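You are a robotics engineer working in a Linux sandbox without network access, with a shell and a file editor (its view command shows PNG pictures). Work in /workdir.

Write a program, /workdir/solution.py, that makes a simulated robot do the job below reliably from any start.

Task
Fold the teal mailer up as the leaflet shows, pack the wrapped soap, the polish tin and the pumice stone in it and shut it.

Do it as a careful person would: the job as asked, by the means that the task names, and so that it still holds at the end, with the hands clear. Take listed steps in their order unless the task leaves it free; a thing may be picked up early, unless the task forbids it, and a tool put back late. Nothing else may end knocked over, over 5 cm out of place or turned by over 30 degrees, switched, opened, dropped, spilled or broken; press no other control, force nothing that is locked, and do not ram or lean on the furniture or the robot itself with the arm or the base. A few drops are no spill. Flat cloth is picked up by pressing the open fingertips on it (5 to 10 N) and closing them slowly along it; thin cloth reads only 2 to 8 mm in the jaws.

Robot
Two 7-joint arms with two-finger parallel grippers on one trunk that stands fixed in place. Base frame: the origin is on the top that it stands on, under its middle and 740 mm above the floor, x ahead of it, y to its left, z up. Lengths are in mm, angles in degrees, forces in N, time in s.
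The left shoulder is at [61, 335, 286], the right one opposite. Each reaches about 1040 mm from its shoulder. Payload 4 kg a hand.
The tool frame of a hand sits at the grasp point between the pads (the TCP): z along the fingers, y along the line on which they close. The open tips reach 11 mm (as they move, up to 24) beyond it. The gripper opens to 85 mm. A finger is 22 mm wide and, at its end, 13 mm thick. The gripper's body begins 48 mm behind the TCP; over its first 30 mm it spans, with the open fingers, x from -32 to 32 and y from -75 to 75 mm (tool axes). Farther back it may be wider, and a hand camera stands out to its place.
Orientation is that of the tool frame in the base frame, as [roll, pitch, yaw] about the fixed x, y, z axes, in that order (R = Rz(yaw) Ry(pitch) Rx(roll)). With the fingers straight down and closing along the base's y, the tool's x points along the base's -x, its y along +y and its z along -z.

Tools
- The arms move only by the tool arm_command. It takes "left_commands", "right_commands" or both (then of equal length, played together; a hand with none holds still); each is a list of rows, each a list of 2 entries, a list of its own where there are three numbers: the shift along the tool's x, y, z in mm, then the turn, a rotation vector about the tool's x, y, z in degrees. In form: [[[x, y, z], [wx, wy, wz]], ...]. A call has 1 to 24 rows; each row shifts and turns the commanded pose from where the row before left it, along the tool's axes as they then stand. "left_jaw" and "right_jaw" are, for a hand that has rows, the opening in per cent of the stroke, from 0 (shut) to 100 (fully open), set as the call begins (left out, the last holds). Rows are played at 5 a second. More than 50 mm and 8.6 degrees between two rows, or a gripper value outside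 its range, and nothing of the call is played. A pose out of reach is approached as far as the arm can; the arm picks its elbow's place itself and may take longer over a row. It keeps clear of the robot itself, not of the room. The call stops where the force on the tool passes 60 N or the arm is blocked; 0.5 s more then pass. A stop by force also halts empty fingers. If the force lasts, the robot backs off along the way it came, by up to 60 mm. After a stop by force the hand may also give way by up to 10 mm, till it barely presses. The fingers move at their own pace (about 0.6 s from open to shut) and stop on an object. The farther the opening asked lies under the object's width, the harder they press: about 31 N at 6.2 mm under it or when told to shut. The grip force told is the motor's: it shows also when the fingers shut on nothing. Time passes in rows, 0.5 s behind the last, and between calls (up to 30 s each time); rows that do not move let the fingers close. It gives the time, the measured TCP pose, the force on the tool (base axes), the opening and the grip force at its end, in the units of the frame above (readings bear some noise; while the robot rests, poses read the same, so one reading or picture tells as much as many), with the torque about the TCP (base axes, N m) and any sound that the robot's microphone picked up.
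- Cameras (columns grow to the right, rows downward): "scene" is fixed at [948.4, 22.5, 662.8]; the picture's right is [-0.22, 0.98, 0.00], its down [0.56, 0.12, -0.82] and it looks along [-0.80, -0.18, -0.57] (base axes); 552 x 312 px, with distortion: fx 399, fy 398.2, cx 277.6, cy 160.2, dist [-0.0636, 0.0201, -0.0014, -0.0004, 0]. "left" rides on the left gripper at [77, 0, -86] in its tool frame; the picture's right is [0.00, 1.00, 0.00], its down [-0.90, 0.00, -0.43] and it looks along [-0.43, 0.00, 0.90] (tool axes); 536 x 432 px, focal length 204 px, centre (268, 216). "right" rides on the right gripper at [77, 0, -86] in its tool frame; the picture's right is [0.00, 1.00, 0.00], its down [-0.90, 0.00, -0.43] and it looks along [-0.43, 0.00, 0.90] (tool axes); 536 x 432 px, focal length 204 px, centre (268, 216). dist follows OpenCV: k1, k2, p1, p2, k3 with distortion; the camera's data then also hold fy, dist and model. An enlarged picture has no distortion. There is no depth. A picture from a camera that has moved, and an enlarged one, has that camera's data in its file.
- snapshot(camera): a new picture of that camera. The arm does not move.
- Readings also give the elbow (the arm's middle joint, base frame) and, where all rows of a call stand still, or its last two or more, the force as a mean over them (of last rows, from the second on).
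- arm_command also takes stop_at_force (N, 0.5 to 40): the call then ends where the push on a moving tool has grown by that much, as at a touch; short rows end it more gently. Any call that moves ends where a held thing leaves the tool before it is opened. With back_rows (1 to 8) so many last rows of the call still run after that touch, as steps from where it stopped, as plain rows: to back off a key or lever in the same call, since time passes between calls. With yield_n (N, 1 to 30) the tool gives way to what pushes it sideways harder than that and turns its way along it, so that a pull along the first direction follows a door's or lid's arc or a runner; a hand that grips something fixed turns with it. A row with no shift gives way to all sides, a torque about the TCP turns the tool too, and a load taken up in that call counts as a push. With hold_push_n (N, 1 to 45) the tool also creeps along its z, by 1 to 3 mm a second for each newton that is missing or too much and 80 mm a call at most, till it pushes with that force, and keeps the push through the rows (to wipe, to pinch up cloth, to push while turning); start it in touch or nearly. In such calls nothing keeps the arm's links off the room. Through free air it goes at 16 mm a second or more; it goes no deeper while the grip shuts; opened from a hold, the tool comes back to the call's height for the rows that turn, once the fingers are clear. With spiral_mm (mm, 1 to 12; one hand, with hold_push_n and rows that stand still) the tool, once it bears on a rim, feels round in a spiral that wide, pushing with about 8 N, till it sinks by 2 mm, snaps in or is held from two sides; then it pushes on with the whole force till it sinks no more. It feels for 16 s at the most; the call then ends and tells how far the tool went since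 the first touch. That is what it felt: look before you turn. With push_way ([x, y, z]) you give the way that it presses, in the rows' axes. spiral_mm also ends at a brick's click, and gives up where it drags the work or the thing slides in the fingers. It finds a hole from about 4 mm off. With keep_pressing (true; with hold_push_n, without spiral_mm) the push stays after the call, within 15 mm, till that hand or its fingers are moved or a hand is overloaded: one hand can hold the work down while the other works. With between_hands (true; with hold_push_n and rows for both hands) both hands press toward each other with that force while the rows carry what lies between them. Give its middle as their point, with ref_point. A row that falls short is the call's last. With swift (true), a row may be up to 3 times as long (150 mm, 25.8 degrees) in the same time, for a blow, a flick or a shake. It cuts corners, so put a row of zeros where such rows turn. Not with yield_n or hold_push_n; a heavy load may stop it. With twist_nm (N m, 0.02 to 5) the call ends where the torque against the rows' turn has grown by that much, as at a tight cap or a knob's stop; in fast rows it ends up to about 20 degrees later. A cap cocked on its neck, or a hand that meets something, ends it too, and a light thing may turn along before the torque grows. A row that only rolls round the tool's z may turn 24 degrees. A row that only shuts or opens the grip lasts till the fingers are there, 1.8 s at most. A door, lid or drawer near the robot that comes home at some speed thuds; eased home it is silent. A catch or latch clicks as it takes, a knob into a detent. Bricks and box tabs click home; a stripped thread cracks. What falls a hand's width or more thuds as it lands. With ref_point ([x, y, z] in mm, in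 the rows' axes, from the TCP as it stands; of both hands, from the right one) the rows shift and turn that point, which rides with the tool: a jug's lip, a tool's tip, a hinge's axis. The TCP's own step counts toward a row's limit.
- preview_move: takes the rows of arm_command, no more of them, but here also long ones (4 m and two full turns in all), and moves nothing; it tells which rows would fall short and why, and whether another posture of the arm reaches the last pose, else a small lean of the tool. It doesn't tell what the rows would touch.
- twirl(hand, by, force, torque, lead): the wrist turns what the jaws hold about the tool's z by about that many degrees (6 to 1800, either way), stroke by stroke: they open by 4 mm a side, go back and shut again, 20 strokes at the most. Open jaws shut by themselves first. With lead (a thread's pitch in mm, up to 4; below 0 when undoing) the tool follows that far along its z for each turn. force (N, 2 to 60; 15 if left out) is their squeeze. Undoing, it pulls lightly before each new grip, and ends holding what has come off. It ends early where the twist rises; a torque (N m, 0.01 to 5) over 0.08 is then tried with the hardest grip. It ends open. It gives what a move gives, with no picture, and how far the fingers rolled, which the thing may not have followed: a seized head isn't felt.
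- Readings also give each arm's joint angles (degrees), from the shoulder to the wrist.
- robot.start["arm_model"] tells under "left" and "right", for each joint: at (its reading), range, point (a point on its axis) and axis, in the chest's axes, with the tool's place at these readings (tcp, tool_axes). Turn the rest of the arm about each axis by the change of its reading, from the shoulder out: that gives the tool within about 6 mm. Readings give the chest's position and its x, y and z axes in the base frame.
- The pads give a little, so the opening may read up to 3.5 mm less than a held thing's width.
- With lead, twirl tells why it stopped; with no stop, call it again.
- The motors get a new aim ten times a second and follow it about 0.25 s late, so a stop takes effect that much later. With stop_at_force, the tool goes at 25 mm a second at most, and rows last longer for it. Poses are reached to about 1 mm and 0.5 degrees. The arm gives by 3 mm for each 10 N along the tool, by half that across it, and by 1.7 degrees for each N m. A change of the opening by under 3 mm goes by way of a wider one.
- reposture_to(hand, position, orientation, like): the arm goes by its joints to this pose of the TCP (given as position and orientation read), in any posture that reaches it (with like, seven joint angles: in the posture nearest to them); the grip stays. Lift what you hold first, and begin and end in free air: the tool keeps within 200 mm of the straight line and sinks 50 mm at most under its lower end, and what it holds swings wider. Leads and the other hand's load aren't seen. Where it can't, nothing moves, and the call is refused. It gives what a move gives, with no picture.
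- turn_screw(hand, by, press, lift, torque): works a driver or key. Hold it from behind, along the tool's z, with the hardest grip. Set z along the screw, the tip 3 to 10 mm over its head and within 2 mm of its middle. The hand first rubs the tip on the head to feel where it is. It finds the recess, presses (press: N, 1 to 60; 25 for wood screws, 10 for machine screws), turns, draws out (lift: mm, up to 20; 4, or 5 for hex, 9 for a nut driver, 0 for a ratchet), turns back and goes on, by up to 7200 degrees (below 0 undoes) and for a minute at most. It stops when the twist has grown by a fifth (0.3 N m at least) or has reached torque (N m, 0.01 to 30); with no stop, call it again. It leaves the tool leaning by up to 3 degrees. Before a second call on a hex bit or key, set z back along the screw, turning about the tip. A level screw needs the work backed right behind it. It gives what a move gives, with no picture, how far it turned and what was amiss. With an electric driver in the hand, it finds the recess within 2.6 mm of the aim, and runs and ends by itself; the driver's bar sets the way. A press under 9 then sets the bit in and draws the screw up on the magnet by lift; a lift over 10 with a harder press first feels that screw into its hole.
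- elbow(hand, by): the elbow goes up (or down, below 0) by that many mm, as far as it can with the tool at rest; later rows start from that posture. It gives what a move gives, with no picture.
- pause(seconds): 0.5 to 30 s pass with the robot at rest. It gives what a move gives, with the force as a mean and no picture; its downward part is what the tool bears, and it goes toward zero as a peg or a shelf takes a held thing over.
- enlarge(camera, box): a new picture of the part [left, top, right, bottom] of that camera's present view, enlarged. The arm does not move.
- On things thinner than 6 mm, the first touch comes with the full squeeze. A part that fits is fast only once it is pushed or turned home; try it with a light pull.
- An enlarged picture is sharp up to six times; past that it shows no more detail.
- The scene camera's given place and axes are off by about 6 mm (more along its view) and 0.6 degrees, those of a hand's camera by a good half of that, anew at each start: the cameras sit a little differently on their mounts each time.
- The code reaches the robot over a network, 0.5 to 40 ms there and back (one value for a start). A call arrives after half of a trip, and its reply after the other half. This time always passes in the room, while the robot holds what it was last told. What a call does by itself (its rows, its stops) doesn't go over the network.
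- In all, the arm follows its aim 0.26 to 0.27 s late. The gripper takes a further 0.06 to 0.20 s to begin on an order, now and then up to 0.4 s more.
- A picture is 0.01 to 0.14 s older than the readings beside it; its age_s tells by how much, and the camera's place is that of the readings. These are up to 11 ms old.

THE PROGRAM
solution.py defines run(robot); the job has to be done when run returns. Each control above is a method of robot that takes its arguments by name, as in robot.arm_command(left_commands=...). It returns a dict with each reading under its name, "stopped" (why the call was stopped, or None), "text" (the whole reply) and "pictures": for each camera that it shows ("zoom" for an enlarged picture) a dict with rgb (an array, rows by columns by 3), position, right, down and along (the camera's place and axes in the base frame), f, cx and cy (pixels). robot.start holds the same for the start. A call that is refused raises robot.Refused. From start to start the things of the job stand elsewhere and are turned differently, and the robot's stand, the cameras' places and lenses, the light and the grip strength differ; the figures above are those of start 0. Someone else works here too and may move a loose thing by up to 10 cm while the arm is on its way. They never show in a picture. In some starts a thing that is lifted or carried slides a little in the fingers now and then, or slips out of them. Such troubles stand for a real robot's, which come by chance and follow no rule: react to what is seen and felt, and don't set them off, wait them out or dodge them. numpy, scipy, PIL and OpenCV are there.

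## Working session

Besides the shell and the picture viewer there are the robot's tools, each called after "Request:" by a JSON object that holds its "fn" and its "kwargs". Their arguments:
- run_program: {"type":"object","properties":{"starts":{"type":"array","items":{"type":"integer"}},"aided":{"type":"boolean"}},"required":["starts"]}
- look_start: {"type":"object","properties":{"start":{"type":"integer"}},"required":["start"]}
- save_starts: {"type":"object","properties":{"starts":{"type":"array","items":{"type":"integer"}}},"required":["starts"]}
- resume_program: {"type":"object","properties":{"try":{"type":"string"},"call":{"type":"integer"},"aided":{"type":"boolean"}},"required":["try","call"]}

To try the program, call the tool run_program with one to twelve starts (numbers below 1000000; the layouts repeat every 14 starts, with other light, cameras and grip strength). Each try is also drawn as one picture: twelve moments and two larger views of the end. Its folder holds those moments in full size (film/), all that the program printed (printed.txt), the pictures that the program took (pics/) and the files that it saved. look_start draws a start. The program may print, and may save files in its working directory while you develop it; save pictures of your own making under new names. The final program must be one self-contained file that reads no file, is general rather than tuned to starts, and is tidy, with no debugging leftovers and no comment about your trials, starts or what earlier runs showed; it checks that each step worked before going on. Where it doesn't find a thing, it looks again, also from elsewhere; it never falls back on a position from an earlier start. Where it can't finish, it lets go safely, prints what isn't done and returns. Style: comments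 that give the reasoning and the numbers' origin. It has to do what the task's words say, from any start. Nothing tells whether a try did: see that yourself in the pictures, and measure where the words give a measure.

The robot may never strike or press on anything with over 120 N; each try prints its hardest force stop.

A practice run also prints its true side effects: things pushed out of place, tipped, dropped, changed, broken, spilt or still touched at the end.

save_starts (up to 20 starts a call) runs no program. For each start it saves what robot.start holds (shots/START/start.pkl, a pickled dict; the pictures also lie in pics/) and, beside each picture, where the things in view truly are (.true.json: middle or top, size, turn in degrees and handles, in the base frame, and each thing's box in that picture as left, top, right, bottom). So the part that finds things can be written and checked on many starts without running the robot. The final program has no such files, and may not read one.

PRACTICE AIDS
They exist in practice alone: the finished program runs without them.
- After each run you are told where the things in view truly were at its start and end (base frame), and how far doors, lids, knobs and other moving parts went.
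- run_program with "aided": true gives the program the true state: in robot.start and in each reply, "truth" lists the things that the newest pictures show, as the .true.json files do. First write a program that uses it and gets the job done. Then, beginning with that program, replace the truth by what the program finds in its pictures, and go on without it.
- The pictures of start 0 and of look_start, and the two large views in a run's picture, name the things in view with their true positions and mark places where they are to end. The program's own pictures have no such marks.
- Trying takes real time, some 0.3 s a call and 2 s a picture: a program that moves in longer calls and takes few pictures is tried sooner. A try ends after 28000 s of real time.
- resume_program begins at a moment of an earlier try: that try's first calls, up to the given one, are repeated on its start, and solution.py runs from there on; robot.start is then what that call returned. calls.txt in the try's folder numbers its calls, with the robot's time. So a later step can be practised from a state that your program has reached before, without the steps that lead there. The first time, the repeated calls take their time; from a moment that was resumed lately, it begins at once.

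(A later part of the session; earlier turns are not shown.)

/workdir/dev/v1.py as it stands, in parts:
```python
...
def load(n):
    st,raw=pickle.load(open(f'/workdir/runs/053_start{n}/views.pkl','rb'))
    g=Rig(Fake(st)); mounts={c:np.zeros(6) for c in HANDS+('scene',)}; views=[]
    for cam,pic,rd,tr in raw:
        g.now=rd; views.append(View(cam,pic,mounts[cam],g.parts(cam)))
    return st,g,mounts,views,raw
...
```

```bash
cd /workdir; cat dev/t10.py; echo ------; tail -40 runs/031_start3/solution.py; echo -----; cat dev/dbg.py; echo ----; cat dev/v1.py; echo ----; cat dev/v4.py; echo; ls runs
```

```text
def run(robot):
    patch(robot,3); g=Rig(robot); f=Folder(g); f.M=Frame(355,-63,90); f.folds={'front':87,'back':33}
    A,B='right','left'
    w=[o for o in f.crush_options() if o.o==dict(hand='left',s=1,camera=0,side=15,forward=0)][0]
    k='rlw'
    f.come(w,50); f.run(B,w.frames[:2],mm=15,keys=['bw','l',k])
    f.run(B,w.frames[2:5],mm=10,parts=3,keys=['bw','l',k])
    g.move({B:f.poses([w.grip(84)]*2)},mm=8,jaws={B:0}); f.log(B,'grip','bw','l',k)
    d=f.M.R@(0,55,0); g.move({h:[shifted(g.aim[h],d)] for h in HANDS},mm=12); f.M.c+=d; f.log(B,'back','bw','l',k)
    f.run(B,[w.grip(90)],keys=['bw','l',k])
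    dz=0
    for i in range(8):
        m=20-g.force(B)[2]
        if m<3: break
        g.shift(B,-Z*m*.28); dz-=m*.28; f.log(B,f'press {dz:.1f}','bw','l',k)
    G=lambda a:(shifted(w.grip(a)[0],Z*dz),0,a)
    f.run(B,[G(100),G(110),G(120)],keys=['bw','l',k],parts=3)
    f.let_go(A); g.shift(A,f.M.R@(0,-60,40)); f.log(B,'alone','fw','bw','l',k)
    for a in (130,140,146,150): f.run(B,[G(a)],keys=['bw','l',k,'rbe'])
    g.call('pause',seconds=8); f.log(B,'held','bw','l',k)
    f.run(B,[G(a) for a in (135,120,105)]+[w.grip(90)],mm=8,keys=['bw','l',k,'rbe'],parts=2)
    g.jaws(B,85); g.shift(B,Z*100); f.log(B,'free','fw','bw','l',k,'rbe'); zoom(robot,f.M.out((0,50,50)),300)
------
        options = []
        for o in grid(hand=HANDS, s=(1, -1), camera=(0, 180), side=(0, 15, 30), forward=(0, 15)):
            R = tool(o["camera"], 0, o["s"] * o["side"])

            def hook(angle, radius, o=o):
                out, up = arc(angle, radius)
                Q = tool(o["camera"], o["forward"] * np.interp(angle, (40, 80), (1, 0)), o["s"] * o["side"])
                return pad_at((o["s"] * 116, 56.5 + out, up), Q, 70, V), 70, {"back": angle + 6}

            def grip(angle, o=o, R=R):
                return (tips_at((o["s"] * 116, 56.5 + 61 * cs(angle), 61 * sn(angle) + 62), R, 3), 3,
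                        {"back": angle, "lid": 90 - angle})
            frames = [hook(26, 166)] + [hook(a, r) for a, r in ((28, 145), (40, 138), (60, 130), (80, 126))]
            options.append(Option(o["hand"], (o["side"] + o["forward"]) / 100, frames + [grip(90), grip(115)], s=o["s"], grip=grip, o=o))
        return options
def run(robot):
    patch(robot,3); g=Rig(robot); f=Folder(g); f.M=Frame(345,-63,90); f.folds={'front':87}
    A,B='right','left'
    lift=[o for o in f.lifts() if o.o[0]==dict(hand='right',u=-60,camera=0,side=0)][0]
    g.aim[A]=f.M.pose(lift.frames[0][0])
    f.run(A,lift.frames[1:],mm=12,parts=2,keys=['fw','bw','l']); g.call('pause',seconds=3); f.log(B,'B')
    g.shift(B,Z*15,mm=8); f.log(A,'A','fw','bw','l')
    f.run(A,lift.frames[-2:-4:-1],mm=12,keys=['fw','bw','l'])
    g.shift(B,Z*130)
    f.M=Frame(355,-63,90)
    f.run(A,lift.frames[-4::-1],mm=12,keys=['fw','bw','l']); f.see()
    f.folds['back']=36
    hold=Option(A,0,lift.frames[:1],o=0)
    c,w,_=f.best_pair([o for o in f.crush_options() if o.hand==B],[hold],give=10); print(c,w.o)
    k='rlw' if w.s>0 else 'llw'
    f.come(w,50); f.run(B,w.frames[:2],mm=15,keys=['bw','l',k])
    f.run(B,w.frames[2:5],mm=10,parts=3,keys=['bw','l',k])
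    g.move({B:f.poses([w.grip(88)])},mm=8,jaws={B:0}); f.log(B,'grip','bw','l',k)
    f.run(B,[w.grip(100),w.grip(118)],keys=['bw','l',k])
    f.let_go(A); g.shift(A,f.M.R@(0,-60,40)); f.log(B,'alone','fw','bw','l',k)
    for a in (130,140,146,150): f.run(B,[w.grip(a)],keys=['bw','l',k,'rbe'])
    zoom(robot,f.M.out((0,50,50)),300)
    g.call('pause',seconds=8); f.log(B,'held','bw','l',k)
    f.run(B,[w.grip(a) for a in (135,120,105,90)],mm=8,keys=['bw','l',k,'rbe'])
    g.jaws(B,85); g.shift(B,Z*100); f.log(B,'free','fw','bw','l',k,'rbe'); zoom(robot,f.M.out((0,50,50)),300)
-----

import pickle
np.set_printoptions(precision=1, suppress=True, linewidth=200)
def st0(n): return pickle.load(open(f'/workdir/shots/{n}/start.pkl','rb'))
def truth(r,name):
    for t in r.get('truth') or []:
        if t['name']==name: return t
def true_frame(r):
    t=truth(r,'teal mailer'); return t and Frame(*t['centre'][:2],t['yaw'])
def ab(r,*keys):
    a={''.join(w[0] for w in t['name'][12:].split()):t['now'] for t in r.get('truth') or [] if t['name'].startswith('teal mailer ') and 'now' in t}
    t=truth(r,'teal mailer')
    return (f"M={t['centre']},{t['yaw']},{t['tilt']} " if t else '')+' '.join(f"{k}={a.get(k)}" for k in keys)
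def patch(robot,n):
    s=st0(n)
    for k in('arm_model','chest axes','chest position','pictures'):
        if not robot.start.get(k): robot.start[k]=s[k]
def zoom(robot,P,mm,cam='scene'):
    p=robot.start['pictures'][cam]; d=np.array(P)-p['position']; z=d@p['along']; x=p['cx']+p['f']*(d@p['right'])/z; y=p['cy']+p['f']*(d@p['down'])/z
    w=mm*p['f']/z; H,W=p['rgb'].shape[:2]; h=w*H/W
    return robot.enlarge(camera=cam,box=[int(max(0,x-w)),int(max(0,y-h)),int(min(W,x+w)),int(min(H,y+h))])
----
import time
for f in ('s/geo.py','s/rig.py','s/eyes.py','dev/dbg.py'): exec(open('/workdir/'+f).read())
np.set_printoptions(precision=2,suppress=True,linewidth=200)
class Fake:
    def __init__(s,st): s.start=st
def overlay(v,M,folds,reach=3):
    im=v.rgb.copy(); im[v.open==0]*=0.55; im[...,0][v.open==0]+=40; im=np.clip(im,0,255).astype(np.uint8)
    rim,corners=shape_of(M,folds); i,face,out,pixel,found=v.edges(rim,corners,reach)
    for p,q in zip(v.project(rim[i,face]),found):
        cv2.circle(im,tuple((p*8).astype(int).tolist()),8,(255,0,0) if np.isnan(q[0]) else (255,255,0),-1,cv2.LINE_AA,3)
    return im
def load(n):
    st,raw=pickle.load(open(f'/workdir/runs/053_start{n}/views.pkl','rb'))
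    g=Rig(Fake(st)); mounts={c:np.zeros(6) for c in HANDS+('scene',)}; views=[]
    for cam,pic,rd,tr in raw:
        g.now=rd; views.append(View(cam,pic,mounts[cam],g.parts(cam)))
    return st,g,mounts,views,raw
def calib(n):
    st,g,mounts,views,raw=load(n); T=true_frame(st); t=time.time()
    Ms=search(views,T.c+(40,-50,0),{},130,range(0,360,10)); t1=time.time()
    tol=lambda c:[6,6,10,.6,.6,.6] if c=="scene" else [3.5,3.5,6,.35,.35,.35]
    M,_,q=fit(views,Ms[0],{},12,mounts=[(m,tol(c)) for c,m in mounts.items()])
    print(n,'search',Ms[0].c[:2],Ms[0].yaw,'fit',M.c[:2]-T.c[:2],round(M.yaw-T.yaw,2),'q',round(q,2),'t',round(t1-t,1),round(time.time()-t1,1),'mism',mismatch(views,M,{}))
    return st,g,mounts,views,raw,M
if __name__=='__main__':
  for n in (0,2,4,11):
    st,g,mounts,views,raw,M=calib(n)
    for c,m in mounts.items(): print('   ',c,m)
    for v in views:
        N,_,q=fit([v],M,{},3); print('      ',v.camera,N.c[:2]-M.c[:2],round(N.yaw-M.yaw,2),round(q,2))
    if n==2:
        ims=[cv2.resize(overlay(v,M,{}),(536,432)) for v in views]
        cv2.imwrite('pics/sv.png',np.vstack([np.hstack(ims[:3]),np.hstack(ims[-3:])])[...,::-1])
----
__name__='x'; exec(open('/workdir/dev/v1.py').read())
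ims=[]
for n in (0,2,4,11):
    st,g,mounts,views,raw,M=calib(n); t=time.time()
    tints={c:bench_tint([v for v in views if v.camera==c],M) for c in mounts}
    normal,dist,bare,cl=bench_layout(views,tints,M); print(np.degrees(np.arctan2(normal[1],normal[0])),dist,round(time.time()-t,1))
    T={t['name']:t for t in st['truth']}
    for v in raw:
        for t in v[3] or []: T.setdefault(t['name'],t)
    F=[]
    for name in THINGS:
        t0=time.time(); P,sc=find(views,tints,name,BENCH); t=T[name]
        print('  ',name,P.c[:2]-t['centre'][:2],round(wrap(2*(P.yaw-t['yaw']))/2),round(sc,2),round(time.time()-t0,1),end=' | ')
        for v in []:
            P,sc=find([v],tints,name,Chart(t['centre'],180,4)); print(v.camera[0],(P.c[:2]-t['centre'][:2]).round(),round(wrap(2*(P.yaw-t['yaw']))/2),f'{sc:.2f}',end='; ')
        print()
        F.append(blend(views,[likeness(v,name,tints) for v in views],BENCH,THINGS[name][2])[0])
    rgb=np.dstack([blend(views,[v.rgb[...,k] for v in views],BENCH,0)[0] for k in range(3)])
    rgb[cl]=rgb[cl]*.6+(100,0,0); rgb[abs(BENCH.xy@normal[:2]-dist)<2.5]=(0,0,255)
    ims.append(np.hstack([rgb[::-1,::-1],255*np.dstack(F)[::-1,::-1]]))
cv2.imwrite('pics/sv.png',cv2.resize(np.clip(np.vstack(ims),0,255).astype(np.uint8),None,fx=1.5,fy=1.5)[...,::-1])

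002_start1
003_start2
004_start2
005_start3
006_start3
007_start3
008_start3
009_start3
010_start3
011_start3
012_start3
013_start3
014_start3
015_start3
016_start3
017_start3
018_start3
019_start3
020_start3
021_start3
022_start3
023_start3
024_start3
025_start3
026_start3
027_start3
028_start3
029_start3
030_start3
031_start3
032_start3
033_start3
034_start3
035_start3
036_start3
037_start3
038_start3
039_start3
040_start3
041_start3
042_start3
043_start3
044_start3
045_start3
046_start3
047_start3
048_start3
049_start3
050_start3
051_start3
052_start3
053_start0
053_start11
053_start2
053_start4
```

View /workdir/start0/pics/000_scene.png

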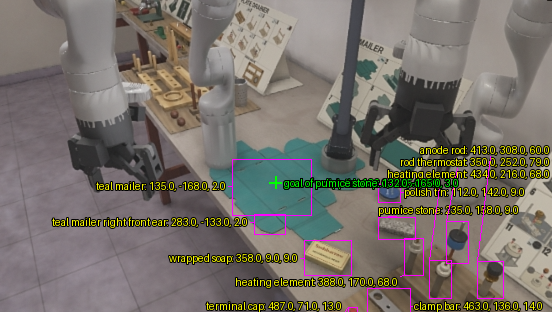

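```bash
cd /workdir; ls runs/052_start3 runs/052_start3/* | head -50; cat dev/t24.py; cat mont.py; python3 -c "
import json;print(json.dumps(json.load(open([f for f in __import__('glob').glob('shots/3/pics/*scene*.true.json')][0])),indent=0)[:3500].replace('\n',' '))"
```

```text
runs/052_start3/calls.txt
runs/052_start3/film.png
runs/052_start3/printed.txt
runs/052_start3/solution.py

runs/052_start3:
calls.txt
film
film.png
pics
printed.txt
solution.py

runs/052_start3/film:
00_495s.png
01_495s.png
02_495s.png
03_523s.png
04_523s.png
05_523s.png
06_523s.png
07_523s.png
08_523s.png
09_544s.png
10_544s.png
11_544s.png

runs/052_start3/pics:
380_zoom.json
380_zoom.png
def run(robot):
    g=Rig(robot); f=Folder(g); M=true_frame(robot.start); views=[]
    T=[t for t in robot.start['truth'] if t['name'] in ('wrapped soap','polish tin','pumice stone')]
    for h in HANDS: g.unwind(h)
    f.M=M
    for h in HANDS:
        sh=g.arms[h].shoulder; poses=[]
        c=M.out((0,40,0)); out=unit((c-sh)*(1,1,0)); bearing=np.degrees(np.arctan2(out[1],out[0]))
        if h=='right' and c[1]<-250: bearing=0
        for turn,z in ((-85,260),(0,150),(85,260)):
            az=bearing+turn; p=c+Z*z+np.array([cs(az),sn(az),0])*(z-130)*0.5
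            p[0]=max(p[0],230)
            while g.arms[h].slack((p,tool(az)))<15: p=p-out*10
            poses.append((p,tool(az)))
        f.make_way(other(h),poses)
        for p in poses:
            try: f.travel(h,p,85)
            except Failed as e: print(e); continue
            r=robot.snapshot(camera=h); views.append((h,r['pictures'][h],dict(g.now,pictures=None),r.get('truth')))
    f.make_way('left',[(t['centre']+Z*20,tool(90)) for t in T])
    for t in T:
        for h in HANDS:
            p=np.array(t['centre'])+Z*20; out=p-g.arms[h].shoulder; az=np.degrees(np.arctan2(out[1],out[0]))
            print(t['name'],h,p,round(g.arms[h].slack((p,tool(az)))))
            if h=='right':
                txt=robot.preview_move(right_commands=as_rows(g.aim[h],[(p+(80,0,200),tool(az)),(p+(0,0,150),tool(az)),(p,tool(az))]))['text']; print('    ',txt[:400])
    r=robot.snapshot(camera='scene'); views.append(('scene',r['pictures']['scene'],dict(g.now,pictures=None),r.get('truth')))
    pickle.dump((robot.start,views),open('views.pkl','wb'))
import sys,glob
from PIL import Image, ImageDraw
def mont(files,out,cols=3,scale=1.0):
    ims=[Image.open(f).convert('RGB') for f in files]
    ims=[i.resize((int(i.width*scale),int(i.height*scale)),Image.LANCZOS) for i in ims]
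    W=max(i.width for i in ims);H=max(i.height for i in ims)
    rows=(len(ims)+cols-1)//cols
    m=Image.new('RGB',(W*cols,H*rows))
    for k,(i,f) in enumerate(zip(ims,files)):
        m.paste(i,((k%cols)*W,(k//cols)*H))
        ImageDraw.Draw(m).text(((k%cols)*W+3,(k//cols)*H+3),f.split('/')[-1],fill=(255,255,0))
    m.save(out)
if __name__=='__main__':
    mont(sys.argv[4:],sys.argv[1],int(sys.argv[2]),float(sys.argv[3]))
{ "time_s": 0.0, "things": [ { "name": "teal mailer", "centre": [ 266.0, -64.0, 2.0 ], "size": [ 206.0, 113.0, 3.0 ], "yaw": 79.0, "tilt": 0, "foot_top_z": [ 0.0, 3.0 ], "box": [ 219, 178, 273, 212 ] }, { "name": "wrapped soap", "centre": [ 292.0, 239.0, 9.0 ], "size": [ 88.0, 50.0, 18.0 ], "yaw": -12.0, "tilt": 0, "foot_top_z": [ 0.0, 18.0 ], "box": [ 327, 162, 345, 189 ] }, { "name": "teal mailer inside", "top": [ 263.0, -63.0, 3.0 ], "size": [ 162.0, 86.0 ], "yaw": 79.0 }, { "name": "polish tin", "centre": [ 206.0, 323.0, 9.0 ], "size": [ 54.0, 54.0, 18.0 ], "yaw": -16.0, "tilt": 0, "foot_top_z": [ 0.0, 18.0 ], "box": [ 343, 138, 358, 154 ] }, { "name": "pumice stone", "centre": [ 157.0, 201.0, 9.0 ], "size": [ 80.0, 36.0, 18.0 ], "yaw": 19.0, "tilt": 0, "foot_top_z": [ 0.0, 18.0 ], "box": [ 303, 132, 324, 154 ] }, { "name": "teal mailer right front ear", "centre": [ 375.0, 42.0, 2.0 ], "handles": [ [ 375.0, 62.0, 2.0 ] ], "moves": "turns", "axis": [ 0.98, -0.19, 0.0 ], "pivot": [ 372.0, 17.0, 2.0 ], "now": -0.0, "shut_open": [ 90.0, 0.0 ], "box": [ 281, 206, 297, 224 ] }, { "name": "teal mailer front wall", "centre": [ 352.0, -81.0, 2.0 ], "moves": "turns", "axis": [ -0.19, -0.98, 0.0 ], "pivot": [ 322.0, -75.0, 2.0 ], "now": -0.0, "shut_open": [ 90.0, 0.0 ], "box": [ 221, 207, 283, 231 ] }, { "name": "teal mailer right outer wall", "centre": [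 292.0, 67.0, 2.0 ], "moves": "turns", "axis": [ 0.98, -0.19, 0.0 ], "pivot": [ 287.0, 37.0, 2.0 ], "now": 0.0, "shut_open": [ 90.0, 0.0 ], "box": [ 287, 173, 300, 206 ] }, { "name": "teal mailer right wall top", "centre": [ 299.0, 100.0, 2.0 ], "moves": "turns", "axis": [ 0.98, -0.19, 0.0 ], "pivot": [ 298.0, 97.0, 2.0 ], "now": 0.0, "shut_open": [ 90.0, 0.0 ], "box": [ 296, 174, 301, 204 ] }, { "name": "teal mailer right inner wall", "centre": [ 306.0, 133.0, 2.0 ], "handles": [ [ 310.0, 155.0, 2.0 ] ], "moves": "turns", "axis": [ 0.98, -0.19, 0.0 ], "pivot": [ 300.0, 104.0, 2.0 ], "now": 0.0, "shut_open": [ 90.0, 0.0 ], "box": [ 298, 173, 319, 204 ] }, { "name": "teal mailer right back ear", "centre": [ 207.0, 75.0, 2.0 ], "handles": [ [ 214.0, 93.0, 2.0 ] ], "moves": "turns", "axis": [ 0.98, -0.19, 0.0 ], "pivot": [ 200.0, 51.0, 2.0 ], "now": 0.0, "shut_open": [ 90.0, 0.0 ] }, { "name": "teal mailer back wall", "centre": [ 181.0, -47.0, 2.0 ], "moves": "turns", "axis": [ 0.19, 0.98, 0.0 ], "pivot": [ 211.0, -53.0, 2.0 ], "now": -0.0, "shut_open": [ 90.0, 0.0 ], "box": [ 219, 160, 258, 180 ] }, { "name": "teal mailer left front ear", "centre": [ 326.0, -203.0, 2.0 ], "handles": [ [ 319.0, -222.0, 2.0 ] ], "moves": "turns", "axis": [ -0.98, 0.19, 0.0 ], "pivot": [ 333.0, -179.0, 2.0 ], "now": -0.0, "shut_open": [ 90.0, 0.0 ], "box": [ 206, 213, 222, 230 ] }, { "name": "terminal cap", "centre": [ 295.0, 395.0, 13.0 ], "size": [ 13.0, 13.0, 17.0 ], "yaw": 90.0, "tilt": 0, "foot_top_z": [ 4.0, 21.0 ] }, { "name": "teal mailer left outer wall", "centre": [ 240.0, -196.0, 2.0 ], "moves": "turns", "axis": [ -0.98, 0.19, 0.0 ], "pivot": [ 246.0, -166.0, 2.0 ], "now": -0.0, "shut_open": [ 90.0, 0.0 ], "box": [ 201, 180, 220, 215 ] }, { "name": "terminal cap", "centre": [ 295.0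, 450.0, 13.0 ], "size": [ 13.0, 13.0, 17.0 ], "yaw": 90.0, "tilt": 0, "foot_top_z": [ 4.0, 21.0 ] } ] }
```

View /workdir/runs/052_start3/film.png

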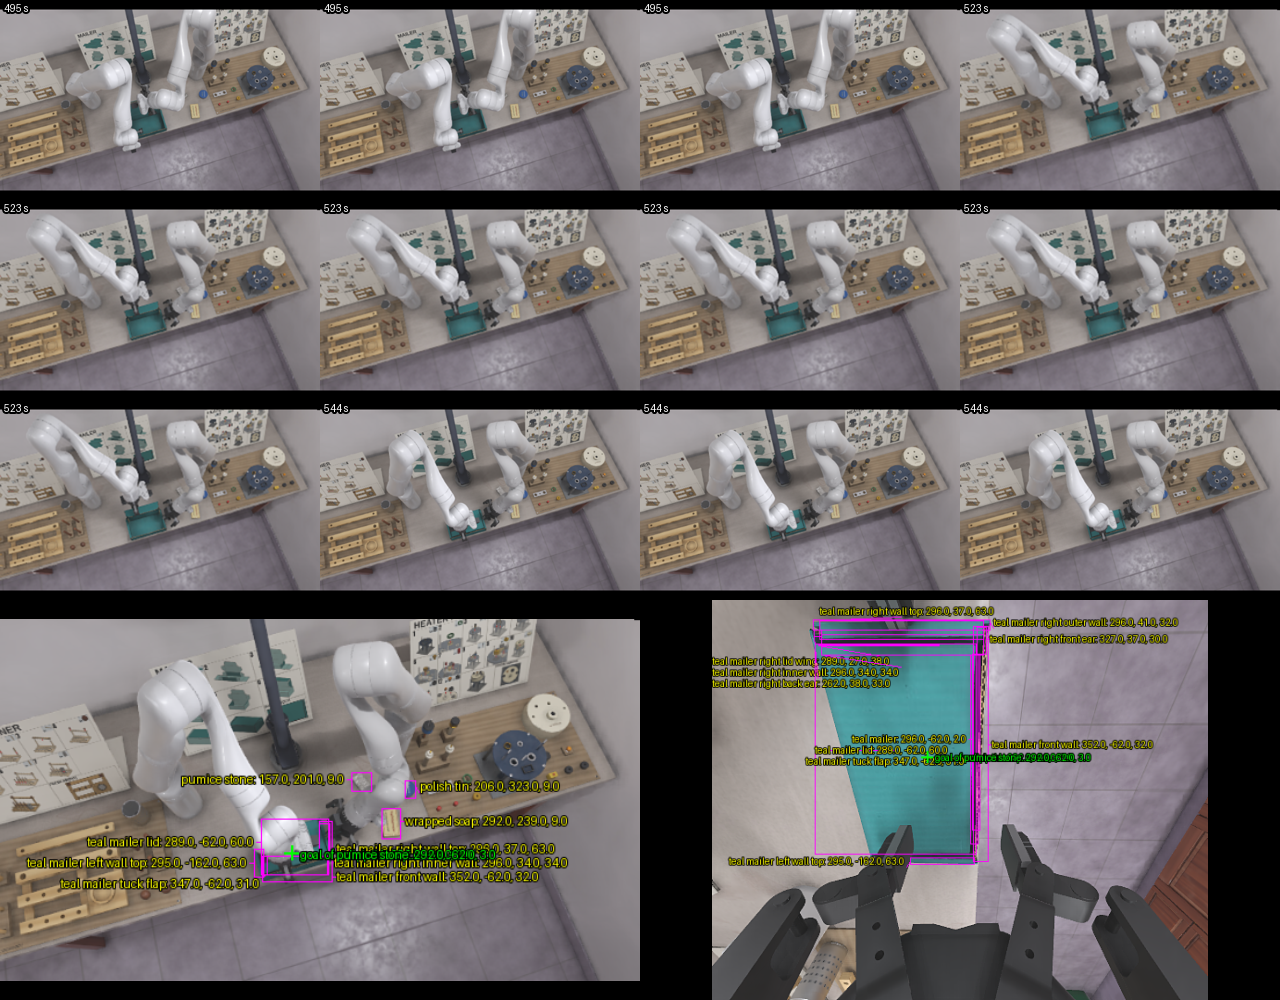

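```bash
cd /workdir; cat runs/052_start3/printed.txt | cut -c1-220; for t in 11 12 13 14 15 16 17 18 19 20 21 22 23; do echo "--t$t"; cat dev/t$t.py | cut -c1-260; done
```

```text
[] r [-30.4 156.3 192.3] F [ 0.1 -0.2 -0.2] w 50.4 M=[296.0, -61.0, 2.0],90.0,0 l=-21.3 t=None tf=52.8 bw=83.4 fw=90.8 llw=101.7 rlw=96.4
[-26, 55] r [-29.6 128.  193.9] F [-0.5  0.8  0.7] w 50.4 M=[296.0, -61.0, 2.0],90.0,0 l=-17.4 t=None tf=53.5 bw=83.4 fw=90.8 llw=101.7 rlw=96.4
[-8, 72] r [-30.2  76.7 189.9] F [-0.8  0.9  1.1] w 50.4 M=[296.0, -61.0, 2.0],90.0,0 l=2.8 t=None tf=63.5 bw=83.4 fw=90.8 llw=101.7 rlw=96.4
[7, 92] r [-29.2  42.3 169.4] F [-0.7  0.2  2.3] w 50.4 M=[296.0, -61.0, 2.0],90.0,0 l=18.0 t=None tf=81.4 bw=83.5 fw=90.8 llw=101.7 rlw=96.4
[22, 106] r [-29.6  18.8 146.1] F [-0.2 -1.9  4.6] w 51.3 M=[296.0, -62.0, 2.0],90.0,0 l=33.3 t=None tf=96.8 bw=83.5 fw=90.8 llw=101.7 rlw=96.4
[42, 112] r [-29.2  -3.7 117.6] F [-0.8 -2.7  4.3] w 51.3 M=[296.0, -62.0, 2.0],90.0,0 l=52.4 t=None tf=101.5 bw=None fw=90.8 llw=101.7 rlw=96.4
[58, 114] r [-29.3 -14.4  93.2] F [ 0.7 -4.3  3.6] w 51.3 M=[296.0, -62.0, 2.0],90.0,0 l=67.5 t=None tf=103.0 bw=None fw=90.8 llw=101.7 rlw=96.4
[68, 112] r [-29.3 -19.3  79.2] F [ 0.1 -4.2  2.6] w 51.3 M=[295.0, -62.0, 2.0],90.0,0 l=77.2 t=None tf=100.9 bw=None fw=90.8 llw=101.7 rlw=96.4
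[75, 95] r [-29.5 -34.5  78.3] F [-0.9  2.5  1.8] w 62.7 M=[295.0, -62.0, 2.0],90.0,0 l=78.0 t=None tf=96.6 bw=None fw=90.8 llw=101.7 rlw=96.4
[83, 95] r [-29.2 -38.3  71.3] F [0.3 0.7 3.1] w 62.7 M=[296.0, -62.0, 2.0],90.0,0 l=85.9 t=None tf=92.2 bw=None fw=90.8 llw=101.7 rlw=96.4
[90, 95] r [-29.5 -39.   63.1] F [-0.4  0.4  2.9] w 62.0 M=[296.0, -62.0, 2.0],90.0,0 l=94.0 t=None tf=85.2 bw=None fw=90.8 llw=101.7 rlw=96.4
bear r [-29.5 -39.2  59.6] F [-0.7  0.2  3.9] w 62.8 M=[296.0, -62.0, 2.0],90.0,0 l=96.9 t=None tf=82.1 bw=None fw=90.7 llw=101.7 rlw=96.4
bear r [-29.4 -39.2  59.2] F [-1.9  0.1  9.3] w 63.6 M=[296.0, -62.0, 2.0],90.0,0 l=96.9 t=None tf=82.1 bw=None fw=90.7 llw=101.7 rlw=96.4
[]
up r [-29.  -38.9  70.6] F [-0.1 -0.8  0.3] w 62.5 M=[296.0, -62.0, 2.0],90.0,0 l=96.8 t=None tf=82.1 bw=None fw=90.7 llw=101.6 rlw=96.4
up r [-28.2 -38.9  84.6] F [-0.2  0.3  0. ] w 62.5 M=[296.0, -62.0, 2.0],90.0,0 l=96.8 t=None tf=82.1 bw=None fw=90.7 llw=101.6 rlw=96.4
up r [-29.2 -38.7  98.7] F [-0.1  0.1 -0.5] w 62.5 M=[296.0, -62.0, 2.0],90.0,0 l=96.8 t=None tf=82.1 bw=None fw=90.7 llw=101.6 rlw=96.4
up r [-28.7 -38.2 115.5] F [0.5 0.6 0.2] w 62.5 M=[296.0, -62.0, 2.0],90.0,0 l=96.8 t=None tf=82.1 bw=None fw=90.7 llw=101.6 rlw=96.4
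--t11
def run(robot):
    patch(robot,3); g=Rig(robot); f=Folder(g); f.M=Frame(294,-60,85); f.folds={'front':80,'back':84,'lid':-27}
    for s in (1,-1): f.folds['front ear',s]=-13; f.folds['back ear',s]=-15
    s=1
    f.folds['front']=90
    c,w,h=f.best_pair(f.ear_options('front',s),f.pinches((-70,-50)),give=5); print(c,w.o,h.o)
    f.pinch(h); f.bear(h.hand,15); f.see(); f.log(h.hand,'bear','fw')
    f.fold_ear(w,('front ear',s),'rfe')
    c,w,h=f.best_pair(f.ear_options('back',s),[h],give=5); print(c,w.o,h.o)
    f.fold_ear(w,('back ear',s),'rbe')
    g.call('pause',seconds=3); f.log(w.hand,'end','rfe','rbe','fw','bw'); zoom(robot,f.M.out((60,0,30)),160)
--t12
def run(robot):
    patch(robot,3); g=Rig(robot); f=Folder(g); f.see(); f.folds={'front':90,'back':71,'lid':-27}
    f.folds['front ear',-1]=-13; f.folds['back ear',-1]=-15; f.folds['front ear',1]=96; f.folds['back ear',1]=90
    s=1; g.aim['right']=shifted(g.aim['right'],-3*Z)
    h=[o for o in f.pinches((-70,)) if o.o==dict(hand='right',u=-70,camera=180,side=0)][0]
    c,w,h=f.best_pair(f.roll_options(s),[h],give=5); print(c,w.o,h.o)
    f.roll(w,s)
    g.jaws('left',40); g.shift('left',Z*80); f.log('left','end','row','rwt','riw','bw'); zoom(robot,f.M.out((60,0,30)),160)
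--t13
def run(robot):
    patch(robot,3); g=Rig(robot); f=Folder(g); f.see(); f.folds={'front':90,'back':71,'lid':-27}
    f.folds['front ear',-1]=-13; f.folds['back ear',-1]=-15; f.folds['front ear',1]=96; f.folds['back ear',1]=90
    s=1; g.aim['right']=shifted(g.aim['right'],-3*Z)
    h=[o for o in f.pinches((-70,)) if o.o==dict(hand='right',u=-70,camera=180,side=0)][0]
    c,w,h=f.best_pair(f.nudge_options(s),[h],give=5); print(c,w.o); f.nudge(w,s)
    c,w,h=f.best_pair(f.roll_options(s),[h],give=5); print(c,w.o,h.o)
    f.roll(w,s)
    g.jaws('left',40); g.shift('left',Z*80); f.log('left','end','row','rwt','riw','bw'); zoom(robot,f.M.out((60,0,30)),160)
--t14
def run(robot):
    patch(robot,3); g=Rig(robot); f=Folder(g); f.M=Frame(294,-58,85); s=1; h='left'
    keys=['row','rwt','riw','bw']
    g.call('pause',seconds=2); f.log(h,'wait',*keys); print(g.now['left_grasp_force'])
    P=lambda lean,z=30,u=100.3: f.M.pose(tips_at((s*u,0,z),tool(-90,0,s*lean),10))
    for i in range(2):
        g.move({h:[P(-8)]},deg=4,jaws={h:g.width(h)+4}); f.log(h,'tilt',*keys)
        g.jaws(h,0,1); f.log(h,'shut',*keys)
        for a in (-3,2):
            g.move({h:[P(a)]},deg=2); f.log(h,f'roll {a}',*keys)
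        if g.width(h)<11: break
    print([l for l in g.heard.split("\n") if "click" in l.lower() or "sound" in l.lower()])
    g.move({h:[P(0)]})
    g.jaws(h,40); f.log(h,'open',*keys)
--t15
def run(robot):
    patch(robot,3); g=Rig(robot); f=Folder(g); f.M=Frame(292,-57,85); s=1; h='left'
    keys=['row','rwt','riw','bw']
    for i in range(6):
        g.shift(h,-2*Z); f.log(h,f'down {i}',*keys)
        if 'click' in g.heard or g.force(h)[2]>35: break
    print([l for l in g.heard.split("\n") if "click" in l.lower() or "sound" in l.lower()])
    g.jaws(h,40); f.log(h,'open',*keys)
    print([l for l in g.heard.split("\n") if "click" in l.lower() or "sound" in l.lower()])
--t16
def setup(f):
    f.folds={'front':90,'back':84,'lid':-27}
    f.folds['front ear',-1]=-13; f.folds['back ear',-1]=-15
    for k in ('front ear','back ear','outer','top','inner'): f.folds[k,1]=90
def run(robot):
    patch(robot,3); g=Rig(robot); f=Folder(g); f.M=Frame(293,-56,85); setup(f)
    s=-1
    g.shift('left',Z*60)
    T=Frame(293,50,85)
    f.make_way('left',[g.aim['right'],T.pose(f.M.local(g.aim['right']))])
    f.carry('right',T); f.see(); f.let_go('right',50); f.see()
    c,w,h=f.best_pair(f.ear_options('front',s),f.wall_pinches(1),give=5); print(c,w.o,h.o)
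    f.make_way(w.hand,f.poses(h.frames))
    f.pinch(h); f.bear(h.hand,20); f.see(); f.log(h.hand,'bear','fw')
    f.fold_ear(w,('front ear',s),'lfe')
    c,w,h=f.best_pair(f.ear_options('back',s),[h],give=5); print(c,w.o,h.o)
    f.fold_ear(w,('back ear',s),'lbe'); f.see()
    c,w,h=f.best_pair(f.roll_options(s),[h],give=5); print(c,w.o,h.o)
    f.roll(w,s)
    g.jaws(w.hand,40); g.shift(w.hand,Z*80); f.log(w.hand,'end','low','lwt','liw','bw','fw','l'); zoom(robot,f.M.out((0,0,30)),200)
--t17
def setup(f):
    f.folds={'front':90,'back':84,'lid':-27}
    f.folds['front ear',-1]=93; f.folds['back ear',-1]=93
    for k in ('front ear','back ear','outer','top','inner'): f.folds[k,1]=90
def run(robot):
    patch(robot,3); g=Rig(robot); f=Folder(g); f.M=Frame(295,49,85); setup(f)
    s=-1
    h=[o for o in f.wall_pinches(1) if o.hand=='left'][0]
    c,w,h=f.best_pair(f.roll_options(s),[h],give=5); print(c,w.o,h.o)
    f.roll(w,s)
    g.jaws(w.hand,40); g.shift(w.hand,Z*80); f.log(w.hand,'end','low','lwt','liw','bw','fw','l'); zoom(robot,f.M.out((0,0,30)),200)
--t18
def setup(f):
    f.folds={'front':90,'back':84,'lid':-28}
    for s in (1,-1):
        for k in ('front ear','back ear','outer','top','inner'): f.folds[k,s]=90
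def P(s,u,v,z=106,fw=0,side=0): return pad_at((s*(u+3),v,z),tool(-90,fw,s*side),85,-s*U)
path=[(135,140),(135,100),(135,75),(135,60),(132,45),(128,32),(112,32),(100,38),(88,48),(72,55),(58,65),(50,80),(47,92),(47,102)]
def run(robot):
    patch(robot,3); g=Rig(robot); f=Folder(g); f.M=Frame(295,49,85); setup(f)
    s=-1; h='right'; keys=['llw','l','bw','t']
    poses=[f.M.pose(P(s,*p,fw=8)) for p in path]
    f.travel(h,shifted(poses[0],Z*60),85,then=poses)
    for p,q in zip(path,poses):
        g.move({h:[q]},mm=10); f.log(h,str(p),*keys)
    g.call('pause',seconds=4); f.log(h,'held',*keys)
    for p in [(60,60,115),(90,40,130),(110,40,190)]:
        g.move({h:[f.M.pose(P(s,*p,fw=8))]},mm=15); f.log(h,str(p),*keys)
    zoom(robot,f.M.out((0,60,90)),200)
--t19
def setup(f):
    f.folds={'front':90,'back':84,'lid':-18,('wing',-1):102}
    for s in (1,-1):
        for k in ('front ear','back ear','outer','top','inner'): f.folds[k,s]=90
def run(robot):
    patch(robot,3); g=Rig(robot); f=Folder(g); f.M=Frame(294,50,85); setup(f)
    T=Frame(294,-60,90)
    c,w,h=f.best_pair(f.wing_options(1),f.wall_pinches(-1),T,give=5); print(c,w.o,h.o)
    g.shift('left',Z*5); g.aim['left']=g.pose('left')
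    f.pinch(h); f.let_go('left',50); f.carry('right',T); f.bear('right',20); f.see()
    f.fold_wing(w,1)
    g.call('snapshot',camera='scene'); f.log('left','wing','rlw','l')
    c,w,h=f.best_pair(f.tuck_options(),[h],give=5); print(c,w.o,h.o)
    f.fold_tuck(w)
    zoom(robot,f.M.out((0,60,90)),200); g.call('pause',seconds=.5)
--t20
def setup(f):
    f.folds={'front':90,'back':84,'lid':-18,('wing',-1):102}
    for s in (1,-1):
        for k in ('front ear','back ear','outer','top','inner'): f.folds[k,s]=90
def run(robot):
    patch(robot,3); g=Rig(robot); f=Folder(g); f.M=Frame(296,-61,90); setup(f)
    h=[o for o in f.wall_pinches(-1) if o.o=={'hand': 'right', 'v': -20, 'forward': 15}][0]
    c,w,h=f.best_pair(f.wing_options(1),[h],give=5); print(c,w.o,h.o)
    f.fold_wing(w,1)
    g.call('snapshot',camera='scene'); f.log('left','wing','rlw','l')
    c,w,h=f.best_pair(f.tuck_options(),[h],give=5); print(c,w.o,h.o)
    f.fold_tuck(w)
    zoom(robot,f.M.out((0,60,90)),200); g.call('pause',seconds=.5)
--t21
def setup(f):
    f.folds={'front':90,'back':84,'lid':-18,('wing',-1):102,('wing',1):97}
    for s in (1,-1):
        for k in ('front ear','back ear','outer','top','inner'): f.folds[k,s]=90
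def run(robot):
    patch(robot,3); g=Rig(robot); f=Folder(g); f.M=Frame(296,-61,90); setup(f)
    h=[o for o in f.wall_pinches(-1) if o.o=={'hand': 'right', 'v': -20, 'forward': 15}][0]
    c,w,h=f.best_pair(f.tuck_options(),[h],give=5); print(c,w.o,h.o)
    f.fold_tuck(w)
    zoom(robot,f.M.out((0,60,90)),200); g.call('pause',seconds=.5)
--t22
def setup(f):
    f.folds={'front':90,'back':84,'lid':-21,('wing',-1):102,('wing',1):97,'tuck':53}
    for s in (1,-1):
        for k in ('front ear','back ear','outer','top','inner'): f.folds[k,s]=90
def run(robot):
    patch(robot,3); g=Rig(robot); f=Folder(g); f.M=Frame(297,-59,90); setup(f)
    c,w,h=f.best_pair(f.shut_options(),f.rim_presses(1),give=5); print(c,w.o,h.o)
    g.shift('right',Z*5); g.aim['right']=g.pose('right'); f.let_go('right',30); f.see()
    f.make_way('right',f.poses(h.frames))
    f.come(h,20); f.run(h.hand,h.frames,mm=5); f.log(h.hand,'rim'); f.bear(h.hand,30); f.log(h.hand,'rim','rwt','riw'); f.see()
    f.shut(w)
    zoom(robot,f.M.out((0,0,60)),200); g.call('pause',seconds=.5)
--t23
def setup(f):
    f.folds={'front':90,'back':84,'lid':-21,('wing',-1):102,('wing',1):97,'tuck':53}
    for s in (1,-1):
        for k in ('front ear','back ear','outer','top','inner'): f.folds[k,s]=90
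def run(robot):
    patch(robot,3); g=Rig(robot); f=Folder(g); f.M=Frame(296,-61,90); setup(f)
    w=[o for o in f.shut_options() if o.o=={'hand': 'right', 'u': -30, 'camera': 0, 'side': 0}][0]
    f.shut(w)
    zoom(robot,f.M.out((0,0,60)),200); g.call('pause',seconds=.5)
```

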